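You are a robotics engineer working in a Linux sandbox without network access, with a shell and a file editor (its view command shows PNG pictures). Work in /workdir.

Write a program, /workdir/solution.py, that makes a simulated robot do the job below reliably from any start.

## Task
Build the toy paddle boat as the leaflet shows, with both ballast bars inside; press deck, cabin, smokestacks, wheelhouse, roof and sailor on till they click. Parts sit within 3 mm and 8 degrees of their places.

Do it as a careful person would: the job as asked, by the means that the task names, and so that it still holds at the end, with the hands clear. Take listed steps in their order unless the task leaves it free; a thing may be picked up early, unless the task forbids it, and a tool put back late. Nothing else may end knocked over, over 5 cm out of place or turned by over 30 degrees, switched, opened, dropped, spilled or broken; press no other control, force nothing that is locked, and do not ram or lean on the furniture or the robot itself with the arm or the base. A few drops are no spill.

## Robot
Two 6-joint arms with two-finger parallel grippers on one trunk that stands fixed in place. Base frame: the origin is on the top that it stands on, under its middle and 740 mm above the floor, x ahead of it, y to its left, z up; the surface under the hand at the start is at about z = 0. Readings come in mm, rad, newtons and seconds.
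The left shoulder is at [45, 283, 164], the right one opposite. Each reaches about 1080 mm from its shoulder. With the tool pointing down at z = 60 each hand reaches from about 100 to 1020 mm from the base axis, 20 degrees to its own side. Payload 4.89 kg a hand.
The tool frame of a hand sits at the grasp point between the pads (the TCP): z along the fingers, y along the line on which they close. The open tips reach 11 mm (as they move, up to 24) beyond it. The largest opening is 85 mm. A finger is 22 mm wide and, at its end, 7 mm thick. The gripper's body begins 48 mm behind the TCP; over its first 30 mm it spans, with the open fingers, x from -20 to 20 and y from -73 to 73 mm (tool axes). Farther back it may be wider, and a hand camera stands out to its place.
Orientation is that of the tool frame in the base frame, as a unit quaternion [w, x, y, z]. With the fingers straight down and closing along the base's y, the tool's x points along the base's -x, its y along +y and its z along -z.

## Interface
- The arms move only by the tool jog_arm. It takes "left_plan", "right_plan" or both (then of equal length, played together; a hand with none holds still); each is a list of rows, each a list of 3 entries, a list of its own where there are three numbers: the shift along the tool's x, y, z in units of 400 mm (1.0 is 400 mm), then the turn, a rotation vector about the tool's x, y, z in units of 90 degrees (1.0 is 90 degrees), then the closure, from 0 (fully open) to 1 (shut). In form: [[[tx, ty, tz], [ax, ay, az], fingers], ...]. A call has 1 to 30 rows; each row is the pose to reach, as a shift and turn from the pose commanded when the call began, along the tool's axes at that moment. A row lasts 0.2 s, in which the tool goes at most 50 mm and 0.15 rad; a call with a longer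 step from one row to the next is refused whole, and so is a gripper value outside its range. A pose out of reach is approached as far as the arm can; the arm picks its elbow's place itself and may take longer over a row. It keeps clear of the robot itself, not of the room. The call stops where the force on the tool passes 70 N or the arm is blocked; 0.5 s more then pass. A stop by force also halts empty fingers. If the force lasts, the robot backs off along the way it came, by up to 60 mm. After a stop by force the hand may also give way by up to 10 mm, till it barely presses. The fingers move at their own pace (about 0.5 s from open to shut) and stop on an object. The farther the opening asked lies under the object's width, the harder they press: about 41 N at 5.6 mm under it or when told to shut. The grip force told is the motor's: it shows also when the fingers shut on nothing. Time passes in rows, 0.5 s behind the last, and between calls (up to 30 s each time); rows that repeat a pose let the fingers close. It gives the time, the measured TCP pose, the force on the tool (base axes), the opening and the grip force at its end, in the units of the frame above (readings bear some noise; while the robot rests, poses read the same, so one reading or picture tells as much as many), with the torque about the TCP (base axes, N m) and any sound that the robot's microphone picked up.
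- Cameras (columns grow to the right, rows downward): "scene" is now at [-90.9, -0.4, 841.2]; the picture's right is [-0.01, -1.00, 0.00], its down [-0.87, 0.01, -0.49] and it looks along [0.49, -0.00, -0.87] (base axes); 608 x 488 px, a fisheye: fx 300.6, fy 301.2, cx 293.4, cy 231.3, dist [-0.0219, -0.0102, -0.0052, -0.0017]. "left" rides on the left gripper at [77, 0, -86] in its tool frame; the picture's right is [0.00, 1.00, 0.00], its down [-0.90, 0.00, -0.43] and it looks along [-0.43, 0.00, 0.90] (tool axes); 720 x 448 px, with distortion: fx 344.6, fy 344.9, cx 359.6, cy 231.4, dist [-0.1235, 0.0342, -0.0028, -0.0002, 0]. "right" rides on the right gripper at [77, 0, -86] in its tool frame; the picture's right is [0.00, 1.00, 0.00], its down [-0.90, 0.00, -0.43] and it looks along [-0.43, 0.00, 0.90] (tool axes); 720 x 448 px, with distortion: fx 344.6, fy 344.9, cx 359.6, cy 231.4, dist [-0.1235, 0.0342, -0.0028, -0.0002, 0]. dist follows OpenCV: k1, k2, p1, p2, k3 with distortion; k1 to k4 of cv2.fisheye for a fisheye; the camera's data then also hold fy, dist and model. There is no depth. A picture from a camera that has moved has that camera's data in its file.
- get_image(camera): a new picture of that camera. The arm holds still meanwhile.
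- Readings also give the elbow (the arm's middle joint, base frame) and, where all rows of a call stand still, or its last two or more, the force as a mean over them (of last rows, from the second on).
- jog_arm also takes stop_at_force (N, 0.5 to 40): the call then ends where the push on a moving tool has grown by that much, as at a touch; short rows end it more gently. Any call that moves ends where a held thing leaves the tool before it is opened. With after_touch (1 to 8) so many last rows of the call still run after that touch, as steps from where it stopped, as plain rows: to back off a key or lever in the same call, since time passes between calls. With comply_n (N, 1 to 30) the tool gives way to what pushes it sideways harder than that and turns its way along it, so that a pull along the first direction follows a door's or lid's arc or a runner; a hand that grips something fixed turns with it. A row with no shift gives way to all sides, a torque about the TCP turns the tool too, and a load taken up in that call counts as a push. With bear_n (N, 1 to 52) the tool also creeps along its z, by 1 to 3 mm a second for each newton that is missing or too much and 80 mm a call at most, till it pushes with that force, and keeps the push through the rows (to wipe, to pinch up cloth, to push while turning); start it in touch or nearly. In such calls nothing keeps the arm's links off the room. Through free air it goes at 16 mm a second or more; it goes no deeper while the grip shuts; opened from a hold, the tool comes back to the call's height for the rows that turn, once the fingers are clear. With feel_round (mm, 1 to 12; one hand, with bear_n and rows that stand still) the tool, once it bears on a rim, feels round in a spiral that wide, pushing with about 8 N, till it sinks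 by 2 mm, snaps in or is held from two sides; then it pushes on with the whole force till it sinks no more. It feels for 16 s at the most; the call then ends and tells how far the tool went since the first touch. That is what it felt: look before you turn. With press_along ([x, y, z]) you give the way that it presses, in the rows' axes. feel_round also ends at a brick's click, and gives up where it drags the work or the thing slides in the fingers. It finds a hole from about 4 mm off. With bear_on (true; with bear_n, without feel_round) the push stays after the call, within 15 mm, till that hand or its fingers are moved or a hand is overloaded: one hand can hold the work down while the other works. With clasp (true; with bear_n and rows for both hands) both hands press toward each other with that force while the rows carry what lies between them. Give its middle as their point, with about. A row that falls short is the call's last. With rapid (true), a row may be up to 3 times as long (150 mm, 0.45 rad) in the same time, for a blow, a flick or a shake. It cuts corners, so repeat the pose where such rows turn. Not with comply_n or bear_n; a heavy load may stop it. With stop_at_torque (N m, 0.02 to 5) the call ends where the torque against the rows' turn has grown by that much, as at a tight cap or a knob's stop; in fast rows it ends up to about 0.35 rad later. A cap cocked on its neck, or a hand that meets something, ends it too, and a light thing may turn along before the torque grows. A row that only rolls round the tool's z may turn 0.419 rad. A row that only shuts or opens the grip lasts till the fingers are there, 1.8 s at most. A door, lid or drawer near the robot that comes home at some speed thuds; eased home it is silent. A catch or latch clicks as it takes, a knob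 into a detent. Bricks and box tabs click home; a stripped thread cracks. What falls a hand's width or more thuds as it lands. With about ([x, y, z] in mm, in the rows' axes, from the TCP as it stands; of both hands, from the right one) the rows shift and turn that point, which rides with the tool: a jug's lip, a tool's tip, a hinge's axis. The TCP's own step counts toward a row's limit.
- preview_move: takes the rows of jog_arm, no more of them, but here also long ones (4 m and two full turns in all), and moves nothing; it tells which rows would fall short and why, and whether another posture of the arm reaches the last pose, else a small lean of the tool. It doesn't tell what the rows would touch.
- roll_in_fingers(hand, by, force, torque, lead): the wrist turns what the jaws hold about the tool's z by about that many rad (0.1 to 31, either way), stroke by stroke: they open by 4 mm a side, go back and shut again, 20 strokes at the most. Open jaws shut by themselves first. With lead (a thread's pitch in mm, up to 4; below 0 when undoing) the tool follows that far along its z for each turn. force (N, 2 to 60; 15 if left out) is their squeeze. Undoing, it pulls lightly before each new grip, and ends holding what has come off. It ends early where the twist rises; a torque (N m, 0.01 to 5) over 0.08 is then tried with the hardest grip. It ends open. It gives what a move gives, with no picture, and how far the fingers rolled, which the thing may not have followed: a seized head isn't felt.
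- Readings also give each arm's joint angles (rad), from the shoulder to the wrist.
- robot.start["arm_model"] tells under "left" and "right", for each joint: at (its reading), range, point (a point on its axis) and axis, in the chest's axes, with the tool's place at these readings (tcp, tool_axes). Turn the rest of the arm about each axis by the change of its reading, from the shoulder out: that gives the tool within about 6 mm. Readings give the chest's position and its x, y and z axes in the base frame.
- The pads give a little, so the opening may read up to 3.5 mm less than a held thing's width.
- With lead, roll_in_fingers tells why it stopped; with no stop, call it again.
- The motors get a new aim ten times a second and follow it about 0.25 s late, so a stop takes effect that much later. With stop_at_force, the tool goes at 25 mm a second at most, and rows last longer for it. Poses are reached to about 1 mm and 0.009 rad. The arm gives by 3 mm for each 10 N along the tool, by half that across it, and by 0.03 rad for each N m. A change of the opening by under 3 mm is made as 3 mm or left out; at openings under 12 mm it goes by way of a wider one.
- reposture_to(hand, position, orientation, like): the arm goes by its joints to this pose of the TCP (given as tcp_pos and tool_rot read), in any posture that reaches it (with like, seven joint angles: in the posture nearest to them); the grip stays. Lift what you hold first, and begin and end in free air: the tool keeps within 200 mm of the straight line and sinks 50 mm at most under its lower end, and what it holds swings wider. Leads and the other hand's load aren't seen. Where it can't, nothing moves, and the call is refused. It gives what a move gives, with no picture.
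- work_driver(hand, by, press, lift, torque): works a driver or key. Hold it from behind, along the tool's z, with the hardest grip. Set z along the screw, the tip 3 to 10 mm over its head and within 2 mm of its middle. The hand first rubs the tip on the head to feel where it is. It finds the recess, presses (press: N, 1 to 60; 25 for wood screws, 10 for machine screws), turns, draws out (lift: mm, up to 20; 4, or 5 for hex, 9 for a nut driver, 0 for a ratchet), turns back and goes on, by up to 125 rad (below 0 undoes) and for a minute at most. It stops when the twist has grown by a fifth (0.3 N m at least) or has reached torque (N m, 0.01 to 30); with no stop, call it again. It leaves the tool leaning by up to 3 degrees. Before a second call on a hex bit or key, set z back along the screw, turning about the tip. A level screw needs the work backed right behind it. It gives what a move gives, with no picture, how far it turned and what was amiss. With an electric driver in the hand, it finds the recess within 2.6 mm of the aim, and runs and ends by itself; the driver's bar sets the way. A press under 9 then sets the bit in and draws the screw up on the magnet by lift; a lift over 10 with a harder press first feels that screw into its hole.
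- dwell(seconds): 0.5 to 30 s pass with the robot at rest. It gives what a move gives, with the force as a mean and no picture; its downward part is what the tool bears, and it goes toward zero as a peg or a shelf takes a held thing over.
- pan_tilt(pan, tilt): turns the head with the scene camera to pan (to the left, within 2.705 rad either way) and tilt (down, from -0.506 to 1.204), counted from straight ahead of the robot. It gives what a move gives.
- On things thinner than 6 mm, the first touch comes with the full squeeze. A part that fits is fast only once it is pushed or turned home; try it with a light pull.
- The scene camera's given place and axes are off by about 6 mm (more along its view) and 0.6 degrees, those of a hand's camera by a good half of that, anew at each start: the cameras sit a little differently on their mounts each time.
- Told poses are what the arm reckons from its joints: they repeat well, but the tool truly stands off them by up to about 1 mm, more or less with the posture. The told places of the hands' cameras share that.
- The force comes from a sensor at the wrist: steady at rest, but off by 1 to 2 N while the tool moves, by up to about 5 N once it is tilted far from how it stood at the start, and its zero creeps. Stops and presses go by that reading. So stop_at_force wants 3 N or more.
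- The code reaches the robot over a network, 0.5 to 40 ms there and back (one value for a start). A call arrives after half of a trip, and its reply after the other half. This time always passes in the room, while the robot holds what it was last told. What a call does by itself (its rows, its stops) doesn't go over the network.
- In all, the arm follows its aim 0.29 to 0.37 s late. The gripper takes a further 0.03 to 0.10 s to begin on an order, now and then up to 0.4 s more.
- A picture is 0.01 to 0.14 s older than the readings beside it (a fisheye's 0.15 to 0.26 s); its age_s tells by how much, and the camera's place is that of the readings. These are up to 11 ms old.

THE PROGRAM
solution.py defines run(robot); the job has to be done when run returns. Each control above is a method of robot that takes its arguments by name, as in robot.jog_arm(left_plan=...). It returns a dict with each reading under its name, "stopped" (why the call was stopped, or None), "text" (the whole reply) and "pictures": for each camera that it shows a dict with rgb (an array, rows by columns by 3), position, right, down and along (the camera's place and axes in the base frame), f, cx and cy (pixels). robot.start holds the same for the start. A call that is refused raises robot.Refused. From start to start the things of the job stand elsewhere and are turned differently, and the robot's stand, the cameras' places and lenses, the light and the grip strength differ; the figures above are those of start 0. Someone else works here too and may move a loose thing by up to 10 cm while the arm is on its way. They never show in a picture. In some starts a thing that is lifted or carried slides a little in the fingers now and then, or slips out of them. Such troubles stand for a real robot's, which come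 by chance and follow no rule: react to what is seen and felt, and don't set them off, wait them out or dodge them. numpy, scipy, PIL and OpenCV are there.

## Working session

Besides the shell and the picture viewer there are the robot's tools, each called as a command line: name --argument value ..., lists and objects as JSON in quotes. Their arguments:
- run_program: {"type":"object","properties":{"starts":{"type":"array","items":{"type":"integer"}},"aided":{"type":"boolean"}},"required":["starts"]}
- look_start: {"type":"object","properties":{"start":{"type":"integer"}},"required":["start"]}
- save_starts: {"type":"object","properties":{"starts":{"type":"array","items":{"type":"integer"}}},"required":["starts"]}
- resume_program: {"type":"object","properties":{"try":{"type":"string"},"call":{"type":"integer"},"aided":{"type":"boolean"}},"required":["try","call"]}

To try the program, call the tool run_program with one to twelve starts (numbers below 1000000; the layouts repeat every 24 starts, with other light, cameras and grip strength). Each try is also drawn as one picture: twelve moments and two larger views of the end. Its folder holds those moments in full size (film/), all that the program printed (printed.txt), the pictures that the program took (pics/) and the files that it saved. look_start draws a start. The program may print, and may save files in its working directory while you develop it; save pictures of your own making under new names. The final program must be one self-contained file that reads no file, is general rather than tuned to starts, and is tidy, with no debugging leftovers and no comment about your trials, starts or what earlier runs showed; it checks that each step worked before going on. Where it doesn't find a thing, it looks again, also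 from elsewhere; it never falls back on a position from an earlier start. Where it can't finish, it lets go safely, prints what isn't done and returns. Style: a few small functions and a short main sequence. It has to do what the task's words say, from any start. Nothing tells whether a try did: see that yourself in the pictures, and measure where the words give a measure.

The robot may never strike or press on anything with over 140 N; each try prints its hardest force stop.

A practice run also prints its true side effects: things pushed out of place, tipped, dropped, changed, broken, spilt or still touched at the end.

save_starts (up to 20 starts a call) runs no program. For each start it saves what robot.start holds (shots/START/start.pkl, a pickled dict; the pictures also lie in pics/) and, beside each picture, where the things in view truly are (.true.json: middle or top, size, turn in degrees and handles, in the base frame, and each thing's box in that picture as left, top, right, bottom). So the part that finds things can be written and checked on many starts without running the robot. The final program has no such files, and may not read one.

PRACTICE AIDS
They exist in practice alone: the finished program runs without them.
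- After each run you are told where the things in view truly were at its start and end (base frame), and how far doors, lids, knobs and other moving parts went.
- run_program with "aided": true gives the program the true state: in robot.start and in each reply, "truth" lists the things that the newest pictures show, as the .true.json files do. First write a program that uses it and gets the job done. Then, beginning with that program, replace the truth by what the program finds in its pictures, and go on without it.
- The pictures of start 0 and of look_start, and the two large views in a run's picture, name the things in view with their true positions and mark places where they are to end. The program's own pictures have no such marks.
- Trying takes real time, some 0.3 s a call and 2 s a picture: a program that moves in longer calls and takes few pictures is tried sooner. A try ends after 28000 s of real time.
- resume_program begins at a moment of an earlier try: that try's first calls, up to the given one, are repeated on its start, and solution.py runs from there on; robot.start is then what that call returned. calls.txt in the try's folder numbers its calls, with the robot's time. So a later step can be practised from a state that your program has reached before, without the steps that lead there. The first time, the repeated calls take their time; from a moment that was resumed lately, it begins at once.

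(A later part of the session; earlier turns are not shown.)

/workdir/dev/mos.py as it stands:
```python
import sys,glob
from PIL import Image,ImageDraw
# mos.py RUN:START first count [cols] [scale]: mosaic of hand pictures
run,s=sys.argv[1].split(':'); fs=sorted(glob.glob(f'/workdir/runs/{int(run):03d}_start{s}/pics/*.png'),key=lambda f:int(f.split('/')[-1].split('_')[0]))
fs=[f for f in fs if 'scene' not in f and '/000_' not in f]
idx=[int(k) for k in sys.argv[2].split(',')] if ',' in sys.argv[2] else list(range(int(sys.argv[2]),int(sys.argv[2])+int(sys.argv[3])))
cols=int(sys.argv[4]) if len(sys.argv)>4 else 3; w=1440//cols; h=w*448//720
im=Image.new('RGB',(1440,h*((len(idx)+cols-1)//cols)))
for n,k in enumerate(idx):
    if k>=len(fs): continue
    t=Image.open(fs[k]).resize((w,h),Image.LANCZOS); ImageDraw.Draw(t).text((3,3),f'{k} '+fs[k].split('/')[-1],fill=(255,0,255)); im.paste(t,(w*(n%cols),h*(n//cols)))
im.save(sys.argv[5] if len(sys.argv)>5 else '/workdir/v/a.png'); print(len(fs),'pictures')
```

View /workdir/runs/037_start127/film.png

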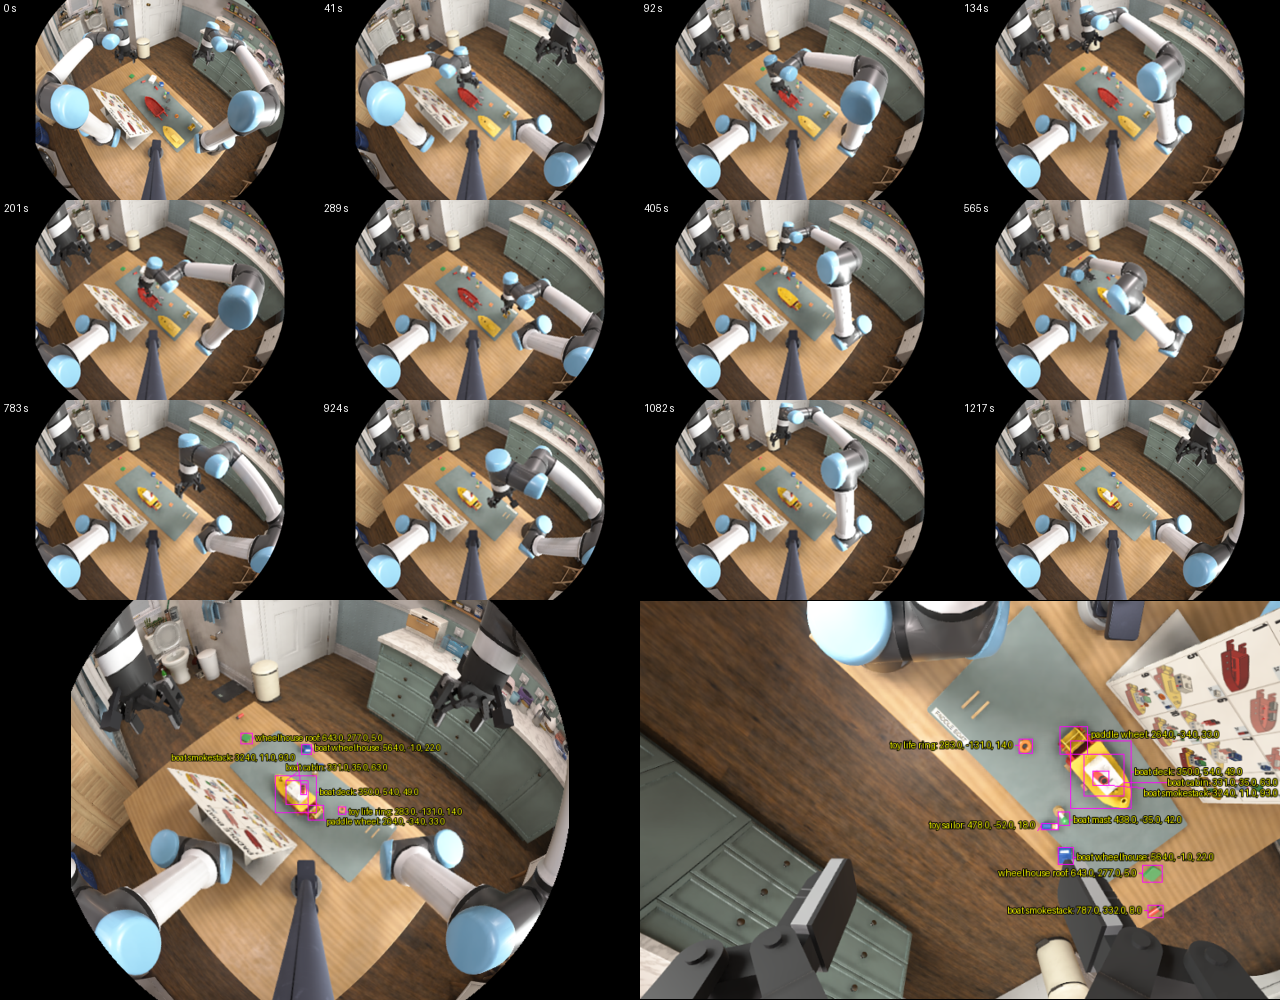

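```bash
cd /workdir; cat dev/cell.py
```

```text
from motion import *
from finder import *

# ---------------------------------------------------------------- the robot and what it knows

class Cell:
    def __init__(self, robot):
        self.robot, self.reading = robot, robot.start
        self.random, self.restlessness, self.clicks = np.random.default_rng(0), 0, 0
        self.hull = Part("hull", HULL, [], 1, [], 0)
        self.board, self.leaflet = Thing("board", BOARD), Thing("leaflet", LEAFLET)
        self.stand = Thing("stand", STAND, np.eye(4))
        self.parts, self.leaflet_margin, self.body_margin, self.adrift = kit(), 40, 0, False
        self.arms, self.active = [Arm(self, "left", 1), Arm(self, "right", -1)], None

    def order(self, control, **arguments):
        try:
            self.reading = getattr(self.robot, control)(**arguments)
        except self.robot.Refused as refusal:
            raise Setback(f"a move was refused: {refusal}") from refusal
        self.clicks += "snap" in self.reading["text"]
        self.leaflet_margin += 15 * ("leant on" in self.reading["text"])
        self.body_margin += 13 * ("would meet" in self.reading["text"])

    def scenery(self):
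        return [thing for thing in (self.board, self.leaflet, self.stand, self.hull, *self.parts) if thing.pose is not None]

    def boat(self):
        return [self.hull, *(part for part in self.parts if part.seat is not None)]

    def boat_top(self):
        return [thing for thing in self.boat() if thing.shape in (HULL, DECK)][-1]

    def free_seats(self, part):
        taken = [other.seat for other in self.parts if other is not part and other.seats is part.seats]
        return [k for k in range(len(part.seats)) if k not in taken]

    def over_hull(self, part):
        return (abs(apply(inv(self.hull.pose), part.centre()) - HULL.centre)[:2] < (113, 40)).all()

    def use(self, arm):
        """Only one arm is out at a time."""
        if self.active not in (None, arm):
            self.active.travel(self.active.berth)
        self.active = arm

    def switching_cost(self, arm):
        return (8 if self.active not in (None, arm) else 0) + (0 if arm.calibrated else 25)

    def viewpoint(self, arm, points, distance, slant, unlike):
        """The best tool pose for a picture of the points, with its cost."""
        points = points.reshape(-1, 3)
        target, ray = points.mean(0), turn(Y, -14)[:3, 2]
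        ranges = distance * np.array([1, 1.3, 1.7])
        leans = [np.eye(4)] + [turn(Z, way) @ turn(Y, lean) @ turn(Z, -way) for lean in (15, 30) for way in range(0, 360, 45)]
        turned = (np.array(leans)[:, None] @ np.array([turn(Z, yaw) @ DOWN for yaw in range(0, 360, 30)])).reshape(-1, 4, 4)
        tools = np.vstack([pose(target) @ turned @ pose(-arm.lens[:3, 3] - far * ray) for far in ranges])
        space = Space(self, arm, without=[arm.load])
        cameras = tools @ arm.lens
        x, y, z = np.einsum("pji,pnj->ipn", cameras[:, :3, :3], points - cameras[:, None, :3, 3])
        framed = (abs(x) < 1.05 * z) & (y > -0.66 * z) & ((y < 0.09 * z) | ((abs(x) < 0.25 * z) & (y < 0.47 * z)))
        steepness = np.degrees(np.arccos(-tools[:, 2, :3] @ ray))
        cost = (space.strain(tools) + 60 * (1 - framed.mean(1)) + np.repeat([0, 7, 16], len(turned))
                + 0.3 * abs(steepness - slant) + 10 * (1 + tools[:, 2, 2]))
        for view in unlike:
            cost += 12 * ramp(unit(cameras[:, :2, 3] - target[:2]) @ unit(view.pose[:2, 3] - target[:2]), -0.3, 1)
            cost += 8 * ramp(cameras[:, :3, 0] @ view.pose[:3, 0], -0.3, 1)
        blinds = np.vstack([apply(thing.pose, thing.shape.triangles) for thing in (self.leaflet, self.stand, *self.boat())])
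        boxes = arm.boxes() if arm.load else gripper_boxes(FULL_OPENING)

        def rate(k):
            if not space.passable(tools[k:k + 1], boxes):
                return np.inf, None
            return cost[k] + 40 * hidden(cameras[k, :3, 3], points, blinds).mean(), tools[k]

        return cheapest(cost, rate)

    def look(self, points, distance, slant=20, unlike=(), arm=None):
        """Take a picture of the points from about this distance and angle, and from another side than `unlike`."""
        arms = [arm] if arm else [each for each in self.arms if each.load] or self.arms
        options = [(cost + self.switching_cost(each), each, tool) for each in arms
                   for cost, tool in [self.viewpoint(each, points, distance, slant, unlike)]]
        cost, arm, tool = min(options, key=first)
        if np.isinf(cost):
            raise Setback("no arm can take the picture")
        self.use(arm)
        arm.opening = arm.opening if arm.load else FULL_OPENING
        arm.travel(tool)
        return arm.picture()

    def look_twice(self, centre, size, distance, slant, unlike=()):
        points = centre + grid(size, size, size / 2)
        view = self.look(points, distance, slant, unlike)
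        return [view, self.look(points, distance, slant, [view, *unlike], self.active)]

    def ground(self, points):
        return points * (1, 1, 0) + floor(self.board, points)[..., None] * Z

    def shelves(self):
        """Grids of spots on the boat on which a part may come to lie."""
        levels = {HULL: 4, DECK: 36, CABIN: 64}
        return [apply(self.hull.pose, grid(100, 50, 2) + levels[thing.shape] * Z) for thing in self.boat() if thing.shape in levels]

    def track_boat(self, views):
        """Fit the boat anew, as it shifts when touched and may ride up on a chock, and note if it is not there."""
        before, fits = self.hull.pose, []
        level = shift(*before[:2, 3], floor(self.board, before[:3, 3], overhang=60)) @ turn(Z, heading(before))
        perched = [(level @ shift(z=38) @ turn(X, roll) @ shift(z=-35), TIPPED) for roll in (-4, 4) if len(views) > 1]
        for start, spread in [(level, NUDGED), (before, NUDGED), *perched]:
            self.put_boat(start)
            fit(self.boat(), views, self.scenery(), spread, (8, 6, 4, 3, 2, 1.5, 1.5))
            if not fits or angle(self.hull.pose[:3, 2], Z) > 2.5:
                edges, paint, shown = evidence(self.boat_top(), views, self.scenery())
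                fits.append((edges - 0.05 * len(fits[:1]), paint, shown, self.hull.pose))
        edges, paint, shown, where = max(fits, key=first)
        lost = edges < 0.3 or paint < 0.4
        self.put_boat(before if lost or shown < 0.02 else where)
        self.adrift = lost if shown > 0.12 else self.adrift
        log("  boat", untwist(inv(before) @ where) * [1, 1, 1, 57, 57, 57], np.array([edges, paint, shown]), np.array([f[0] for f in fits]) if len(fits) > 1 else "", self.robot.check(self.hull))

    def put_boat(self, where):
        carry(self.boat(), where @ inv(self.hull.pose))

    def find_boat(self):
        """Look for the boat round where it was."""
        top = self.boat_top()
        was, centre = top.pose, top.centre()
        views = self.look_twice(centre, 110, 300, 20)
        area = apply(shift(*centre[:2], was[2, 3]), grid(200, 200, 4))
        scenery = [thing for thing in self.scenery() if thing not in self.boat()]
        rating = find(top, views, [area], scenery, top.rests[:1], hops=4)
        found, top.pose = top.pose, was
        log("find boat", rating)
        if rating > 0.2:
            carry(self.boat(), found @ inv(was))
            self.track_boat(views)
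        if self.adrift:
            raise Setback("the boat is not to be found")

    def orient(self):
        """Find hull, board and leaflet with the scene camera."""
        for pan in (0, 0.5, -0.5):
            self.order("pan_tilt", pan=pan, tilt=1.05)
            self.order("dwell", seconds=0.5)
            picture = self.robot.get_image(camera="scene")["pictures"]["scene"]
            views = [View(picture, camera_pose(picture))]
            for spot in seeds(HULL, views, grid(600, 750, 5) + (450, 0, 25), 1):
                best_of(self.hull, poses_round(shift(*spot[:2], BOARD_TOP), (18, 18), 9, range(0, 360, 8), shift(5)), views, 6)
                fit([self.hull], views, [], ON_THE_LEVEL, (3, 2, 2, 1.5))
                self.board.pose = self.hull.pose @ inv(HULL_ON_BOARD)
                views[0].balance(self.board)
                fit([self.hull, self.board], views, [self.hull], ON_THE_LEVEL)
                behind = self.board.pose @ shift(0, 310, -BOARD_TOP)
                best_of(self.leaflet, poses_round(behind, (210, 105), 15, range(-32, 33, 4)), views, 10)
                sideways = [self.leaflet.pose @ shift(x) for x in range(-120, 121, 10)]
                rating, self.leaflet.pose = max((fit_from(start, self.leaflet, views, [], ON_THE_LEVEL) for start in sideways), key=first)
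                log("leaflet", rating)
                if evidence(self.hull, views, [])[1] > 0.75 and rating > 0.3:
                    return
        raise Setback("the hull or the leaflet is not in sight")

    def hull_points(self):
        return apply(self.hull.pose, grid(110, 40, 20) + (-20, 0, 33))

    def calibrate(self, arm):
        """Measure how the hand's camera sits on its mount, from pictures of the bare hull taken from all round."""
        rough, views, marks = not any(each.calibrated for each in self.arms), [], []
        for distance in (320, 220, 165, 165, 165):
            view = self.look(self.hull_points(), distance, 20, views, arm)
            before = self.hull.pose
            best_of(self.hull, poses_round(before, (12, 12) if views else (44, 44), 4, (-2, 0, 2)), [view], 3)
            find(self.hull, [view], [], self.scenery(), [], hops=10, spread=(10, 10, 6, 0.02, 0.02, 0.05))
            edges, paint, shown = evidence(self.hull, [view], self.scenery())
            log(arm.name, "view", self.hull.pose[:3, 3], np.array([edges, paint, shown]))
            if edges < 0.45 or paint < 0.7 or shown < 0.3:
                self.hull.pose = before
                continue
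            views.append(view)
            marks.append(view.project(apply(self.hull.pose, HULL.corners)))
            arm.mount, self.hull.pose = solve_mount(views, marks, before)
            if rough:
                carry([self.board, self.leaflet], self.hull.pose @ inv(before))
            log(arm.name, "calib", untwist(arm.mount) * [1, 1, 1, 1e3, 1e3, 1e3], self.hull.pose[:3, 3], round(heading(self.hull.pose), 2))
        if len(views) < 3:
            raise Setback(f"the {arm.name} camera has too few good views of the hull")
        for view, seen in zip(views, marks):
            hull = copy.copy(self.hull)
            fit([hull], [view], [self.leaflet], (1, 1, 1, 0.005, 0.005, 0.005), (3, 2, 2, 1.5, 1.5))
            seen[:] = view.project(apply(hull.pose, HULL.corners))
        arm.mount, self.hull.pose = solve_mount(views, marks, self.hull.pose)
        arm.calibrated, self.leaflet_margin = True, 18

    def calibrate_cameras(self):
        """Calibrate the camera of each hand that can get over the hull."""
        def cost(arm):
            return self.viewpoint(arm, self.hull_points(), 220, 20, ())[0]

        for arm in sorted(self.arms, key=cost):
            log("calibration cost", arm.name, cost(arm))
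            if not arm.calibrated and (cost(arm) < 35 or not any(each.calibrated for each in self.arms)):
                self.calibrate(arm)

    def survey(self, known=None):
        """Find the loose parts, but for a known one, in pictures of the board and the table round it."""
        views = [self.look(apply(self.board.pose, grid(140, 180, 30) + (x, -30, 15)), 400, 10) for x in (-270, 0, 270)]
        fit([self.board], views, self.scenery(), ON_THE_LEVEL, (10, 7, 5, 3, 2, 1.5))
        area = self.ground(apply(self.board.pose, grid(480, 300, 3)))
        loose = [part for part in self.parts if part.seat is None and part is not known]
        for part in loose:
            part.pose = None
        for part in sorted(loose, key=lambda part: (part.shape.shiny, -np.prod(np.ptp(part.shape.corners, axis=0)))):
            rating = find(part, views, [area] + self.shelves() * part.fallen, self.scenery(), part.rests if part.fallen else part.rests[:1])
            log("survey", part.name, round(rating, 2), self.robot.check(part))
            if rating < 0.25:
                part.pose = None


def carry(things, change):
    for thing in things:
        thing.pose = change @ thing.pose


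def solve_mount(views, marks, guess):
    """The camera's offset on its mount and the level pose of the hull that put the hull's corners on the marks."""
    def unpack(unknowns):
        return twist(unknowns[:6]), guess @ twist([*unknowns[6:8], 0, 0, 0, unknowns[8]])

    def errors(unknowns):
        mount, hull = unpack(unknowns)
        for view in views:
            view.pose = view.nominal @ mount
        misses = [view.project(apply(hull, HULL.corners)) - seen for view, seen in zip(views, marks)]
        return np.r_[np.ravel(misses) / 3, unknowns[:6] / np.repeat([3, 0.007], 3)]

    solution = least_squares(errors, np.zeros(9), x_scale="jac").x
    log("  rms", np.sqrt((errors(solution)[:-6].reshape(len(views), -1) ** 2).mean(1)) * 3)
    return unpack(solution)
```

```bash
cd /workdir; cat dev/plan.py; for s in 127 128; do ls runs/037_start$s/pics | grep png | tr '\n' ' ' | sed 's/.png//g'; echo; done
```

```text
from cell import *

# ---------------------------------------------------------------- choosing grasps

PICK_SPREAD, RELEASE_SPREAD, TIGHT_SPREAD = 11, 8, 6
DETOUR_WORTH, DETOUR_COST = 45, 12


class Grasp:
    """A way to hold a part: the tool's pose in the part's frame, the width between the pads and how poor a hold it is."""

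    def __init__(self, tool, width, cost=0):
        self.tool, self.width, self.cost = tool, width, cost


@cache
def grasps(part, least):
    """The ways to hold a part in which the pads touch at least this share of what they do in the best one."""
    skin, found = part.shape.surface(spacing=0.7)[0], []
    for rank, (pinch, width) in enumerate(part.pinches):
        tip = tip_depth(width)
        for lean, back in itertools.product(range(0, 360 if part.order % 2 else 181, 15), (0, 2, 4, 6)):
            tool = pinch @ turn(Y, lean) @ DOWN @ shift(z=2 - back - tip)
            x, y, z = apply(inv(tool), skin).T
            touched = ramp(tip - z, 0, 3) @ ((abs(y) > width / 2 - 0.4) & (abs(x) < 10) & (z > tip - 37))
            if touched and box_distance(apply(inv(tool), part.shape.cloud), gripper_boxes(width + 3)).min() > 0.7:
                found.append((touched, rank, tool, width))
    most = max(found, key=first)[0]
    return [Grasp(tool @ flip, width, rank + 4 * np.log2(most / touched) ** 1.3)
            for touched, rank, tool, width in found if touched > least * most for flip in (np.eye(4), turn(Z, 180))]


def way_in(tool):
    """The direction from which open fingers come down on either side of a part."""
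    return unit(Z - tool[2, 1] * tool[:3, 1])


class Stances:
    """The tool poses in which each of some grasps holds a part at each of some targets, with their costs."""

    def __init__(self, space, holds, targets, spread):
        self.space, self.tools = space, targets @ np.array([hold.tool for hold in holds])[:, None]
        self.boxes = [gripper_boxes(min(FULL_OPENING, hold.width + spread), hold.width) for hold in holds]
        lean = np.degrees(np.arccos(np.clip(-self.tools[..., 2, 2], -1, 1)))
        cant = np.degrees(np.arcsin(np.clip(abs(self.tools[..., 2, 1]), 0, 1)))
        self.costs = np.where((lean < 65) & (cant < 35), 0.06 * lean + 0.002 * lean ** 2 + 0.1 * cant, np.inf)
        for costs, tools, boxes in zip(self.costs, self.tools, self.boxes):
            open_to = np.isfinite(costs)
            costs[open_to] += crowding(space.floor_gap(tools[open_to], boxes)) / 2
        open_to = np.isfinite(self.costs)
        self.costs[open_to] += space.strain(self.tools[open_to], way=[shift(z=z) for z in (0, 70)])

    def best(self, hold):
        def rate(k):
            tool = self.tools[hold, k]
            gap = np.inf
            for up in (0, 7, 15, 25, 40, 60):
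                gap = min(gap, self.space.hand_gap(pose(up * way_in(tool)) @ tool, self.boxes[hold])) if gap else 0
            return self.costs[hold, k] + crowding(gap), tool

        return cheapest(self.costs[hold], rate)


def crowding(gap):
    return np.where(gap > 0.8, 8 / np.clip(gap, 0.8, 10) - 0.8, np.inf)


def seat_targets(cell, part):
    return np.vstack([cell.hull.pose @ shift(z=part.drop) @ part.seats[k] @ part.likenesses for k in cell.free_seats(part)])


def choose_grasp(cell, part, targets, spread):
    """The best (arm, width, tool pose) to pick a part up so that it can be put down at one of the targets."""
    holds, options = grasps(part, 0.05 if spread == TIGHT_SPREAD else 0.15), []
    for arm in cell.arms:
        space = Space(cell, arm, without=[part])
        picks = Stances(space, holds, part.pose @ part.likenesses, spread)
        usable = np.flatnonzero(np.isfinite(picks.costs.min(1)))
        if len(usable):
            places = Stances(space, [holds[k] for k in usable], targets, RELEASE_SPREAD)
            own = np.array([holds[k].cost for k in usable]) + cell.switching_cost(arm)

            def rate(k):
                cost, tool = picks.best(usable[k])
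                return own[k] + cost + (places.best(k)[0] if np.isfinite(cost) else 0), (arm, holds[usable[k]].width, tool)

            options.append(cheapest(own + picks.costs[usable].min(1) + places.costs.min(1), rate))
    return min(options, key=first, default=(np.inf, None))


def stance_for(cell, arm, targets):
    """The tool pose that puts the load at the best of the targets; the fingers may touch down a little before it."""
    for lift in (0, 2, 5):
        space, hold = Space(cell, arm, without=[arm.load]), Grasp(inv(arm.grip), arm.width)
        cost, tool = Stances(space, [hold], shift(z=lift) @ targets, RELEASE_SPREAD).best(0)
        if np.isfinite(cost):
            return shift(z=-lift) @ tool
    raise Setback(f"the {arm.load.name} can't be put down as it is held")


def free_spots(cell, part, count=3):
    """Spots on the board with room round them, near the boat and away from the table's edge."""
    size = part.shape.radius
    spots = apply(cell.board.pose, grid(*BOARD_SIZE - min(size, 45) - 15, 10).reshape(-1, 3))
    things = [thing for thing in cell.scenery() if thing is not part]
    room = cKDTree(np.vstack([apply(thing.pose, thing.shape.cloud)[:, :2] for thing in things])).query(spots[:, :2])[0] - size
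    chosen = []
    exposure = ramp(apply(inv(cell.board.pose), spots)[:, 1], 0, -BOARD_SIZE[1])
    for k in np.argsort(0.1 * norm(spots - cell.hull.centre()) + 20 * exposure - np.minimum(room, 50)):
        if len(chosen) < count and room[k] > -0.1 * size and all(norm(spots[k] - spot) > 120 for spot in chosen):
            chosen.append(spots[k])
    return chosen


def resting_places(cell, part):
    """Poses in which a part can be laid down on the board."""
    places = []
    for rest in part.rests:
        corners, centre = apply(rest, part.shape.corners), apply(rest, part.shape.centre)
        if norm(corners[corners[:, 2] < 0.5, :2] - centre[:2]).max() > 0.3 * centre[2]:
            yaws = [0] if part.order == ROUND and abs(rest[2, 2]) > 0.9 else range(0, 360, 60)
            places += [pose(spot) @ turn(Z, yaw) @ shift(*-centre[:2]) @ rest for spot in free_spots(cell, part) for yaw in yaws]
    return places


def unloading_places(cell, part, tip):
    """Poses just over the board in which a part is turned as it lies, but by up to `tip` degrees nearer to its usual rest."""
    ups = part.pose[:3, :3] @ part.likenesses[:, :3, :3] @ part.rests[0][2, :3]
    up = ups[ups[:, 2].argmax()]
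    tipped = turn(unit(np.cross(up, Z)), min(tip, angle(up, Z))) @ pose(-part.centre()) @ part.pose
    tipped = shift(z=1 - apply(tipped, part.shape.corners)[:, 2].min()) @ tipped
    places = [pose(spot) @ turn(Z, yaw) @ tipped @ part.likenesses for spot in free_spots(cell, part) for yaw in range(0, 360, 60)]
    return np.reshape(places, (-1, 4, 4))


def plan_transfer(cell, part, spread):
    """How to pick a part up and where to bring it: to its seats, else to a rest from which to reach them, else into the open."""
    seats, start = seat_targets(cell, part), part.pose
    direct, pick = choose_grasp(cell, part, seats, spread)
    best = direct, (pick, cell.hull, seats)
    if direct > DETOUR_WORTH:
        for place in resting_places(cell, part):
            cost, pick = choose_grasp(cell, part, place @ part.likenesses, spread)
            if cost + DETOUR_COST < best[0]:
                part.pose = place
                onward = DETOUR_COST + min(choose_grasp(cell, part, seats, PICK_SPREAD)[0], 200)
                best, part.pose = min(best, (cost + onward, (pick, cell.board, place @ part.likenesses)), key=first), start
    for tip in (60, 45, 30, 0):
        if np.isinf(best[0]):
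            places = unloading_places(cell, part, tip)
            cost, pick = choose_grasp(cell, part, places, spread)
            best = cost, (pick, cell.board, places)
    log("plan", part.name, round(direct, 1), round(best[0], 1), spread)
    return best[1] if np.isfinite(best[0]) else None
000_left 000_right 000_scene 009_scene 013_left 017_left 022_left 025_left 030_left 038_right 042_right 046_right 051_right 056_right 060_right 063_right 067_right 072_right 076_right 082_right 090_right 095_right 103_right 106_right 110_right 113_right 117_right 124_right 129_right 137_right 140_right 144_right 148_right 152_right 160_right 164_right 171_right 175_right 178_right 181_right 185_right 192_right 196_right 204_right 207_right 218_right 222_right 225_right 233_right 237_right 244_right 248_right 260_right 263_right 266_right 276_right 280_right 283_right 286_right 291_right 294_right 298_right 307_right 311_right 315_right 319_right 322_right 325_right 328_right 333_right 336_right 341_right 351_right 355_right 362_right 365_right 376_right 379_right 382_right 385_right 388_right 392_right 395_right 398_right 401_right 404_right 407_right 410_right 414_right 417_right 421_right 425_right 428_right 432_right 435_right 438_right 442_right 447_right 451_right 455_right 459_right 462_right 466_right 471_right 474_right 477_right 485_right 493_right 496_right 501_right 504_right 507_right 511_right 514_right 517_right 520_right 523_right 528_right 531_right 534_right 537_right 540_right 543_right 546_right 550_right 554_right 557_right 560_right 563_right 566_right 570_right 573_right 576_right 580_right 584_right 587_right 
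000_left 000_right 000_scene 009_scene 013_left 017_left 022_left 026_left 031_left 039_right 043_right 047_right 052_right 057_right 061_right 064_right 068_right 073_right 077_right 080_right 089_right 093_right 101_right 105_right 108_right 112_right 115_right 119_right 123_right 126_right 129_right 133_right 141_right 145_right 153_right 156_right 160_right 164_right 168_right 176_right 181_right 188_right 191_right 195_right 199_right 203_right 211_right 216_right 223_right 227_right 238_right 242_right 245_right 253_right 257_right 264_right 268_right 279_right 283_right 286_right 294_right 299_right 306_right 309_right 322_right 325_right 328_right 338_right 341_right 344_right 349_right 352_right 358_right 363_right 366_right 369_right 372_right 375_right 378_right 382_right 385_right 388_right 391_right 394_right 397_right 401_right 404_right 407_right 410_right 413_right 416_right 419_right 422_right 427_right 431_right 434_right 437_right 440_right 444_right 447_right 451_right 454_right 457_right 460_right 463_right 468_right 474_right 478_right 482_right 486_right 489_right 492_right 496_right 499_right 502_right 507_right 510_right 514_right 518_right 521_right 524_right 527_right 531_right 535_right 539_right 542_right 545_right 549_right 553_right 556_right 
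```

```bash
cd /workdir; python dev/mos.py 37:127 58 15 3 v/a.png; python dev/mos.py 37:128 58 12 3 v/b.png; sed -n '280,345p' runs/037_start127/calls.txt | tr '\n' ';'; echo; sed -n '280,330p' runs/037_start128/calls.txt | tr '\n' ';'
```

```text
132 pictures
126 pictures
280 601.1 s jog_arm;281 602.1 s dwell;282 602.1 s get_image;283 608.8 s jog_arm;284 609.8 s dwell;285 609.8 s get_image;286 616.3 s jog_arm;287 617.3 s dwell;288 617.3 s get_image;289 625.5 s jog_arm;290 630.9 s jog_arm;291 631.9 s dwell;292 631.9 s get_image;293 638.4 s jog_arm;294 639.4 s dwell;295 639.4 s get_image;296 641.5 s jog_arm;297 647.9 s jog_arm;298 649.0 s jog_arm;299 650.0 s dwell;300 650.0 s get_image;301 654.3 s jog_arm;302 655.3 s jog_arm;303 656.8 s jog_arm;304 658.2 s jog_arm;305 664.9 s jog_arm;306 670.5 s jog_arm;307 671.4 s jog_arm;308 672.4 s dwell;309 672.4 s get_image;310 674.1 s jog_arm;311 675.5 s jog_arm;312 676.5 s dwell;313 676.6 s get_image;314 678.4 s jog_arm;315 681.9 s jog_arm;316 683.5 s jog_arm;317 685.0 s jog_arm;318 687.9 s jog_arm;319 689.0 s dwell;320 689.0 s get_image;321 695.7 s jog_arm;322 696.7 s dwell;323 696.7 s get_image;324 700.6 s jog_arm;325 701.8 s jog_arm;326 704.0 s jog_arm;327 705.5 s jog_arm;328 706.9 s jog_arm;329 707.9 s jog_arm;330 708.8 s jog_arm;331 712.4 s jog_arm;332 713.4 s dwell;333 713.4 s get_image;334 716.0 s jog_arm;335 717.0 s dwell;336 717.0 s get_image;337 721.0 s jog_arm;338 722.0 s dwell;339 722.0 s get_image;340 730.0 s jog_arm;341 731.0 s dwell;342 731.1 s get_image;343 733.8 s jog_arm;344 734.8 s dwell;345 734.8 s get_image;
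280 575.3 s jog_arm;281 576.4 s jog_arm;282 577.4 s dwell;283 577.4 s get_image;284 584.0 s jog_arm;285 585.0 s dwell;286 585.0 s get_image;287 590.1 s jog_arm;288 591.1 s dwell;289 591.1 s get_image;290 595.3 s jog_arm;291 596.3 s jog_arm;292 597.7 s jog_arm;293 599.4 s jog_arm;294 601.5 s jog_arm;295 602.7 s jog_arm;296 605.4 s jog_arm;297 606.4 s dwell;298 606.4 s get_image;299 611.8 s jog_arm;300 612.9 s dwell;301 612.9 s get_image;302 617.6 s jog_arm;303 618.6 s dwell;304 618.6 s get_image;305 625.4 s jog_arm;306 628.2 s jog_arm;307 629.2 s dwell;308 629.2 s get_image;309 638.0 s jog_arm;310 639.0 s dwell;311 639.0 s get_image;312 640.5 s jog_arm;313 647.2 s jog_arm;314 649.2 s jog_arm;315 650.2 s jog_arm;316 651.2 s dwell;317 651.2 s get_image;318 668.5 s jog_arm;319 672.1 s jog_arm;320 673.1 s dwell;321 673.1 s get_image;322 675.7 s jog_arm;323 676.7 s dwell;324 676.8 s get_image;325 681.0 s jog_arm;326 682.0 s dwell;327 682.1 s get_image;328 689.6 s jog_arm;329 690.6 s dwell;330 690.6 s get_image;
```

View /workdir/v/a.png

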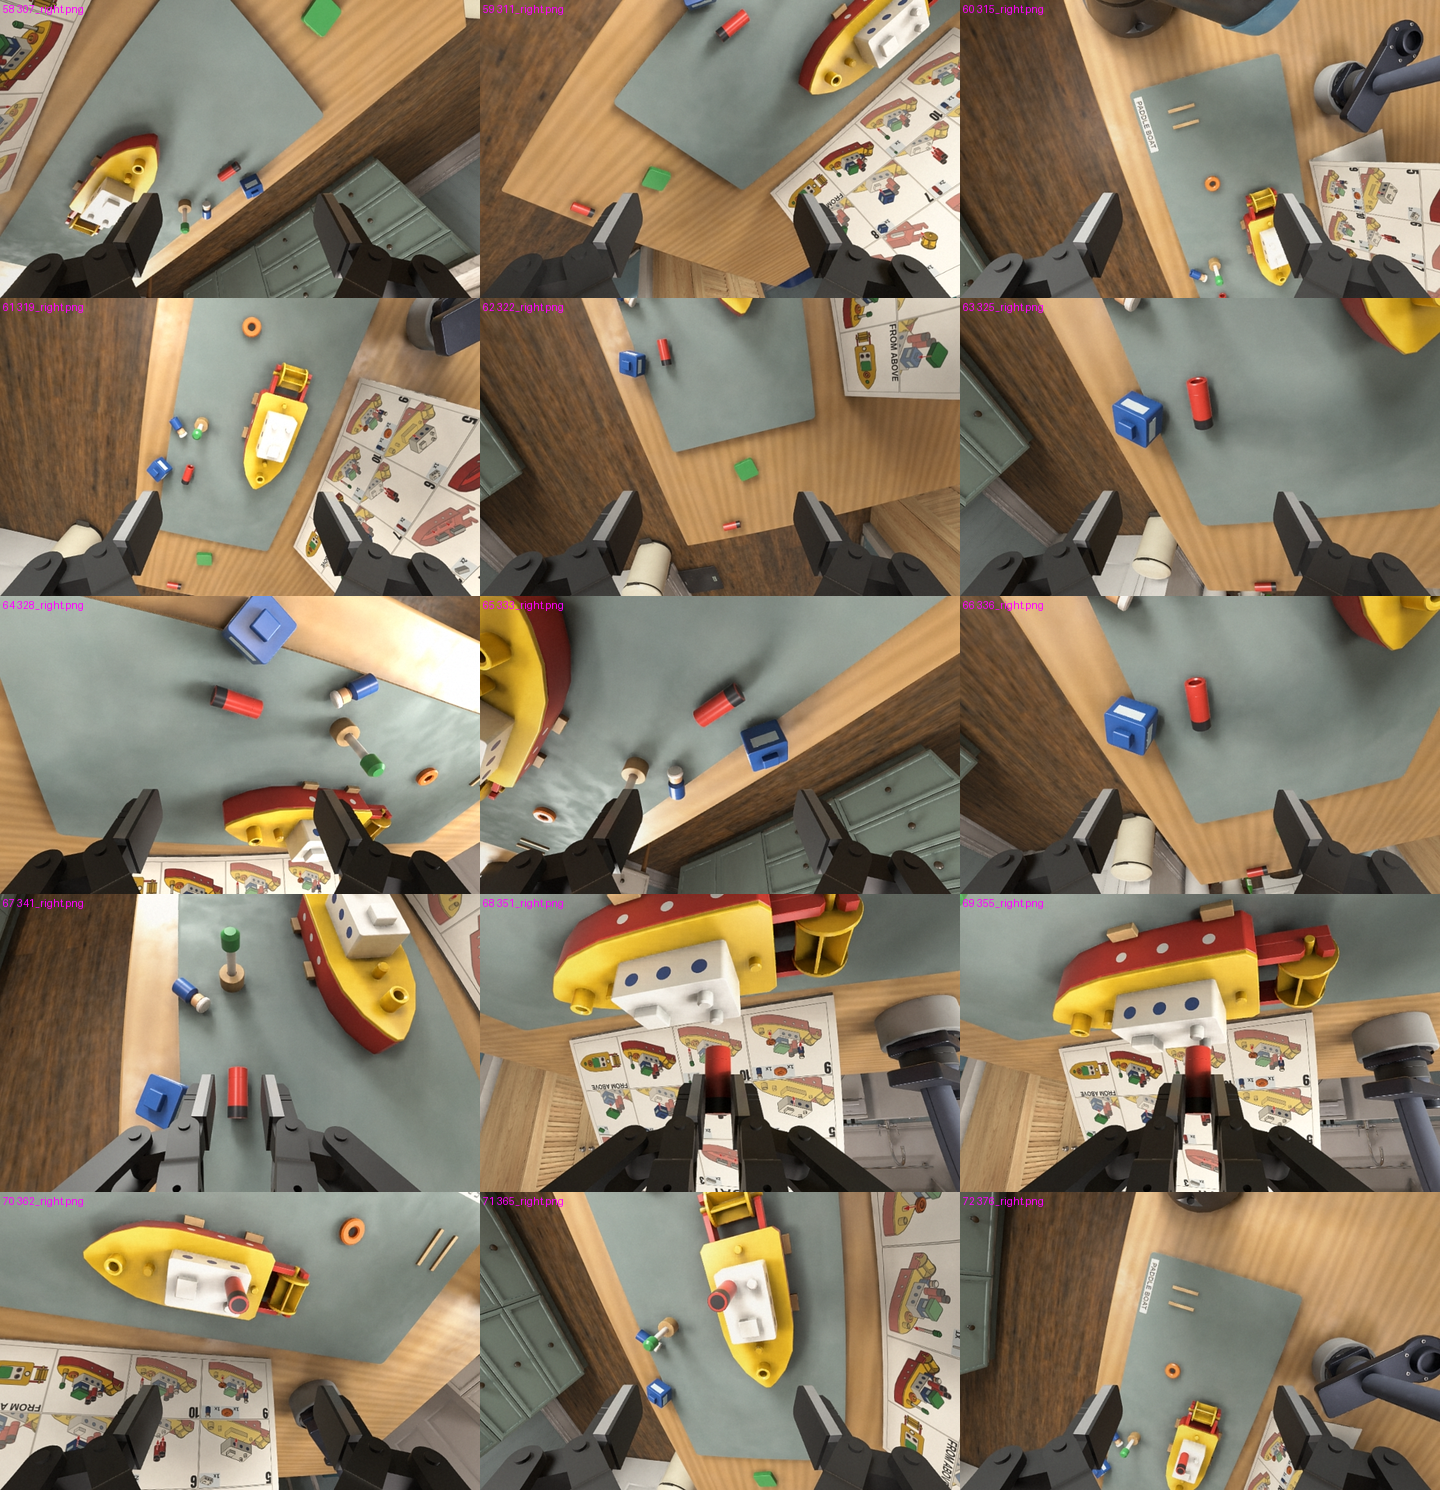

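View /workdir/v/b.png

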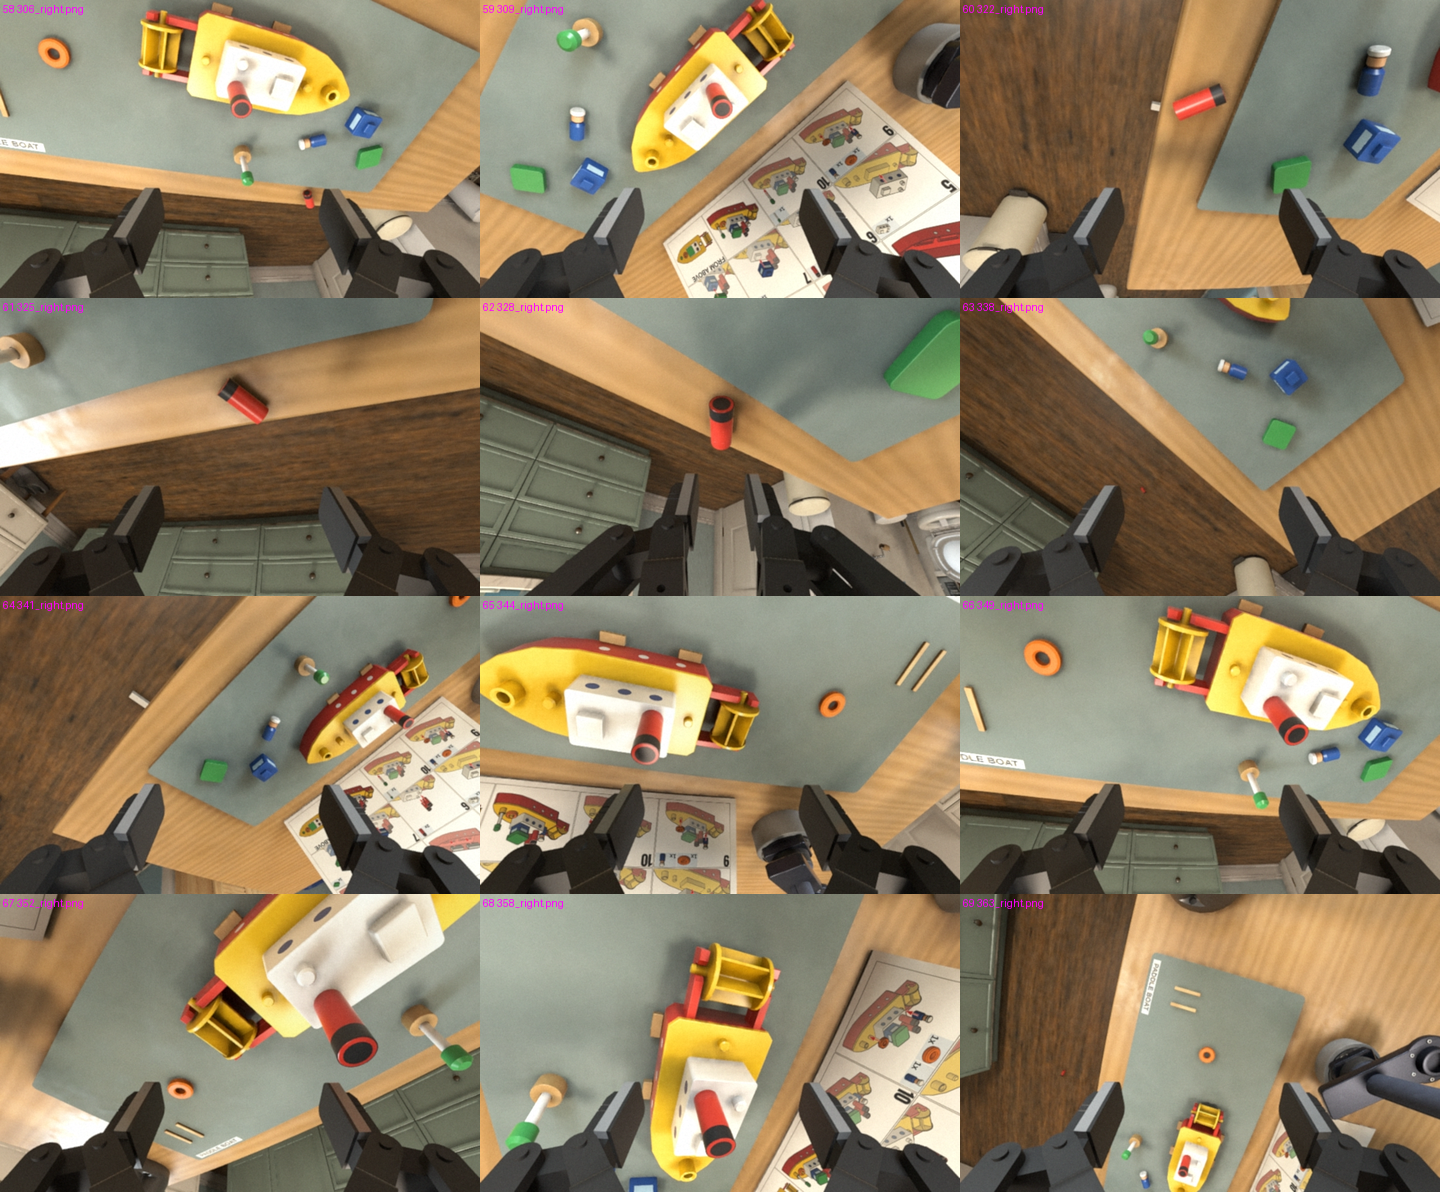

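```bash
cd /workdir; python dev/mos.py 37:127 46 12 3 v/a.png; sed -n '205,280p' runs/037_start127/calls.txt | tr '\n' ';' | sed 's/ s jog_arm/j/g; s/ s get_image/IMG/g; s/ s dwell/d/g'
```

```text
132 pictures
205 439.4j;206 440.4j;207 441.9j;208 443.6j;209 444.6d;210 444.6IMG;211 451.3j;212 452.3d;213 452.3IMG;214 460.4j;215 462.0j;216 464.3j;217 465.8j;218 467.2j;219 468.6j;220 469.9j;221 470.7j;222 474.2j;223 475.2d;224 475.3IMG;225 481.8j;226 482.8d;227 482.8IMG;228 487.0j;229 488.0d;230 488.0IMG;231 492.4j;232 493.4j;233 494.9j;234 496.4j;235 497.9j;236 499.2j;237 502.1j;238 503.1d;239 503.1IMG;240 510.1j;241 513.1j;242 514.1d;243 514.2IMG;244 519.6j;245 520.6d;246 520.6IMG;247 527.1j;248 528.1d;249 528.2IMG;250 536.0j;251 541.5j;252 542.5d;253 542.5IMG;254 549.1j;255 550.1d;256 550.2IMG;257 557.6j;258 559.6j;259 560.6d;260 560.7IMG;261 565.0j;262 566.0j;263 567.0j;264 568.7j;265 570.4j;266 572.9j;267 573.9d;268 573.9IMG;269 580.8j;270 584.2j;271 585.2d;272 585.3IMG;273 590.8j;274 591.7j;275 592.7d;276 592.7IMG;277 595.8j;278 596.8d;279 596.8IMG;280 601.1j;# notes (kept for context resets)
```

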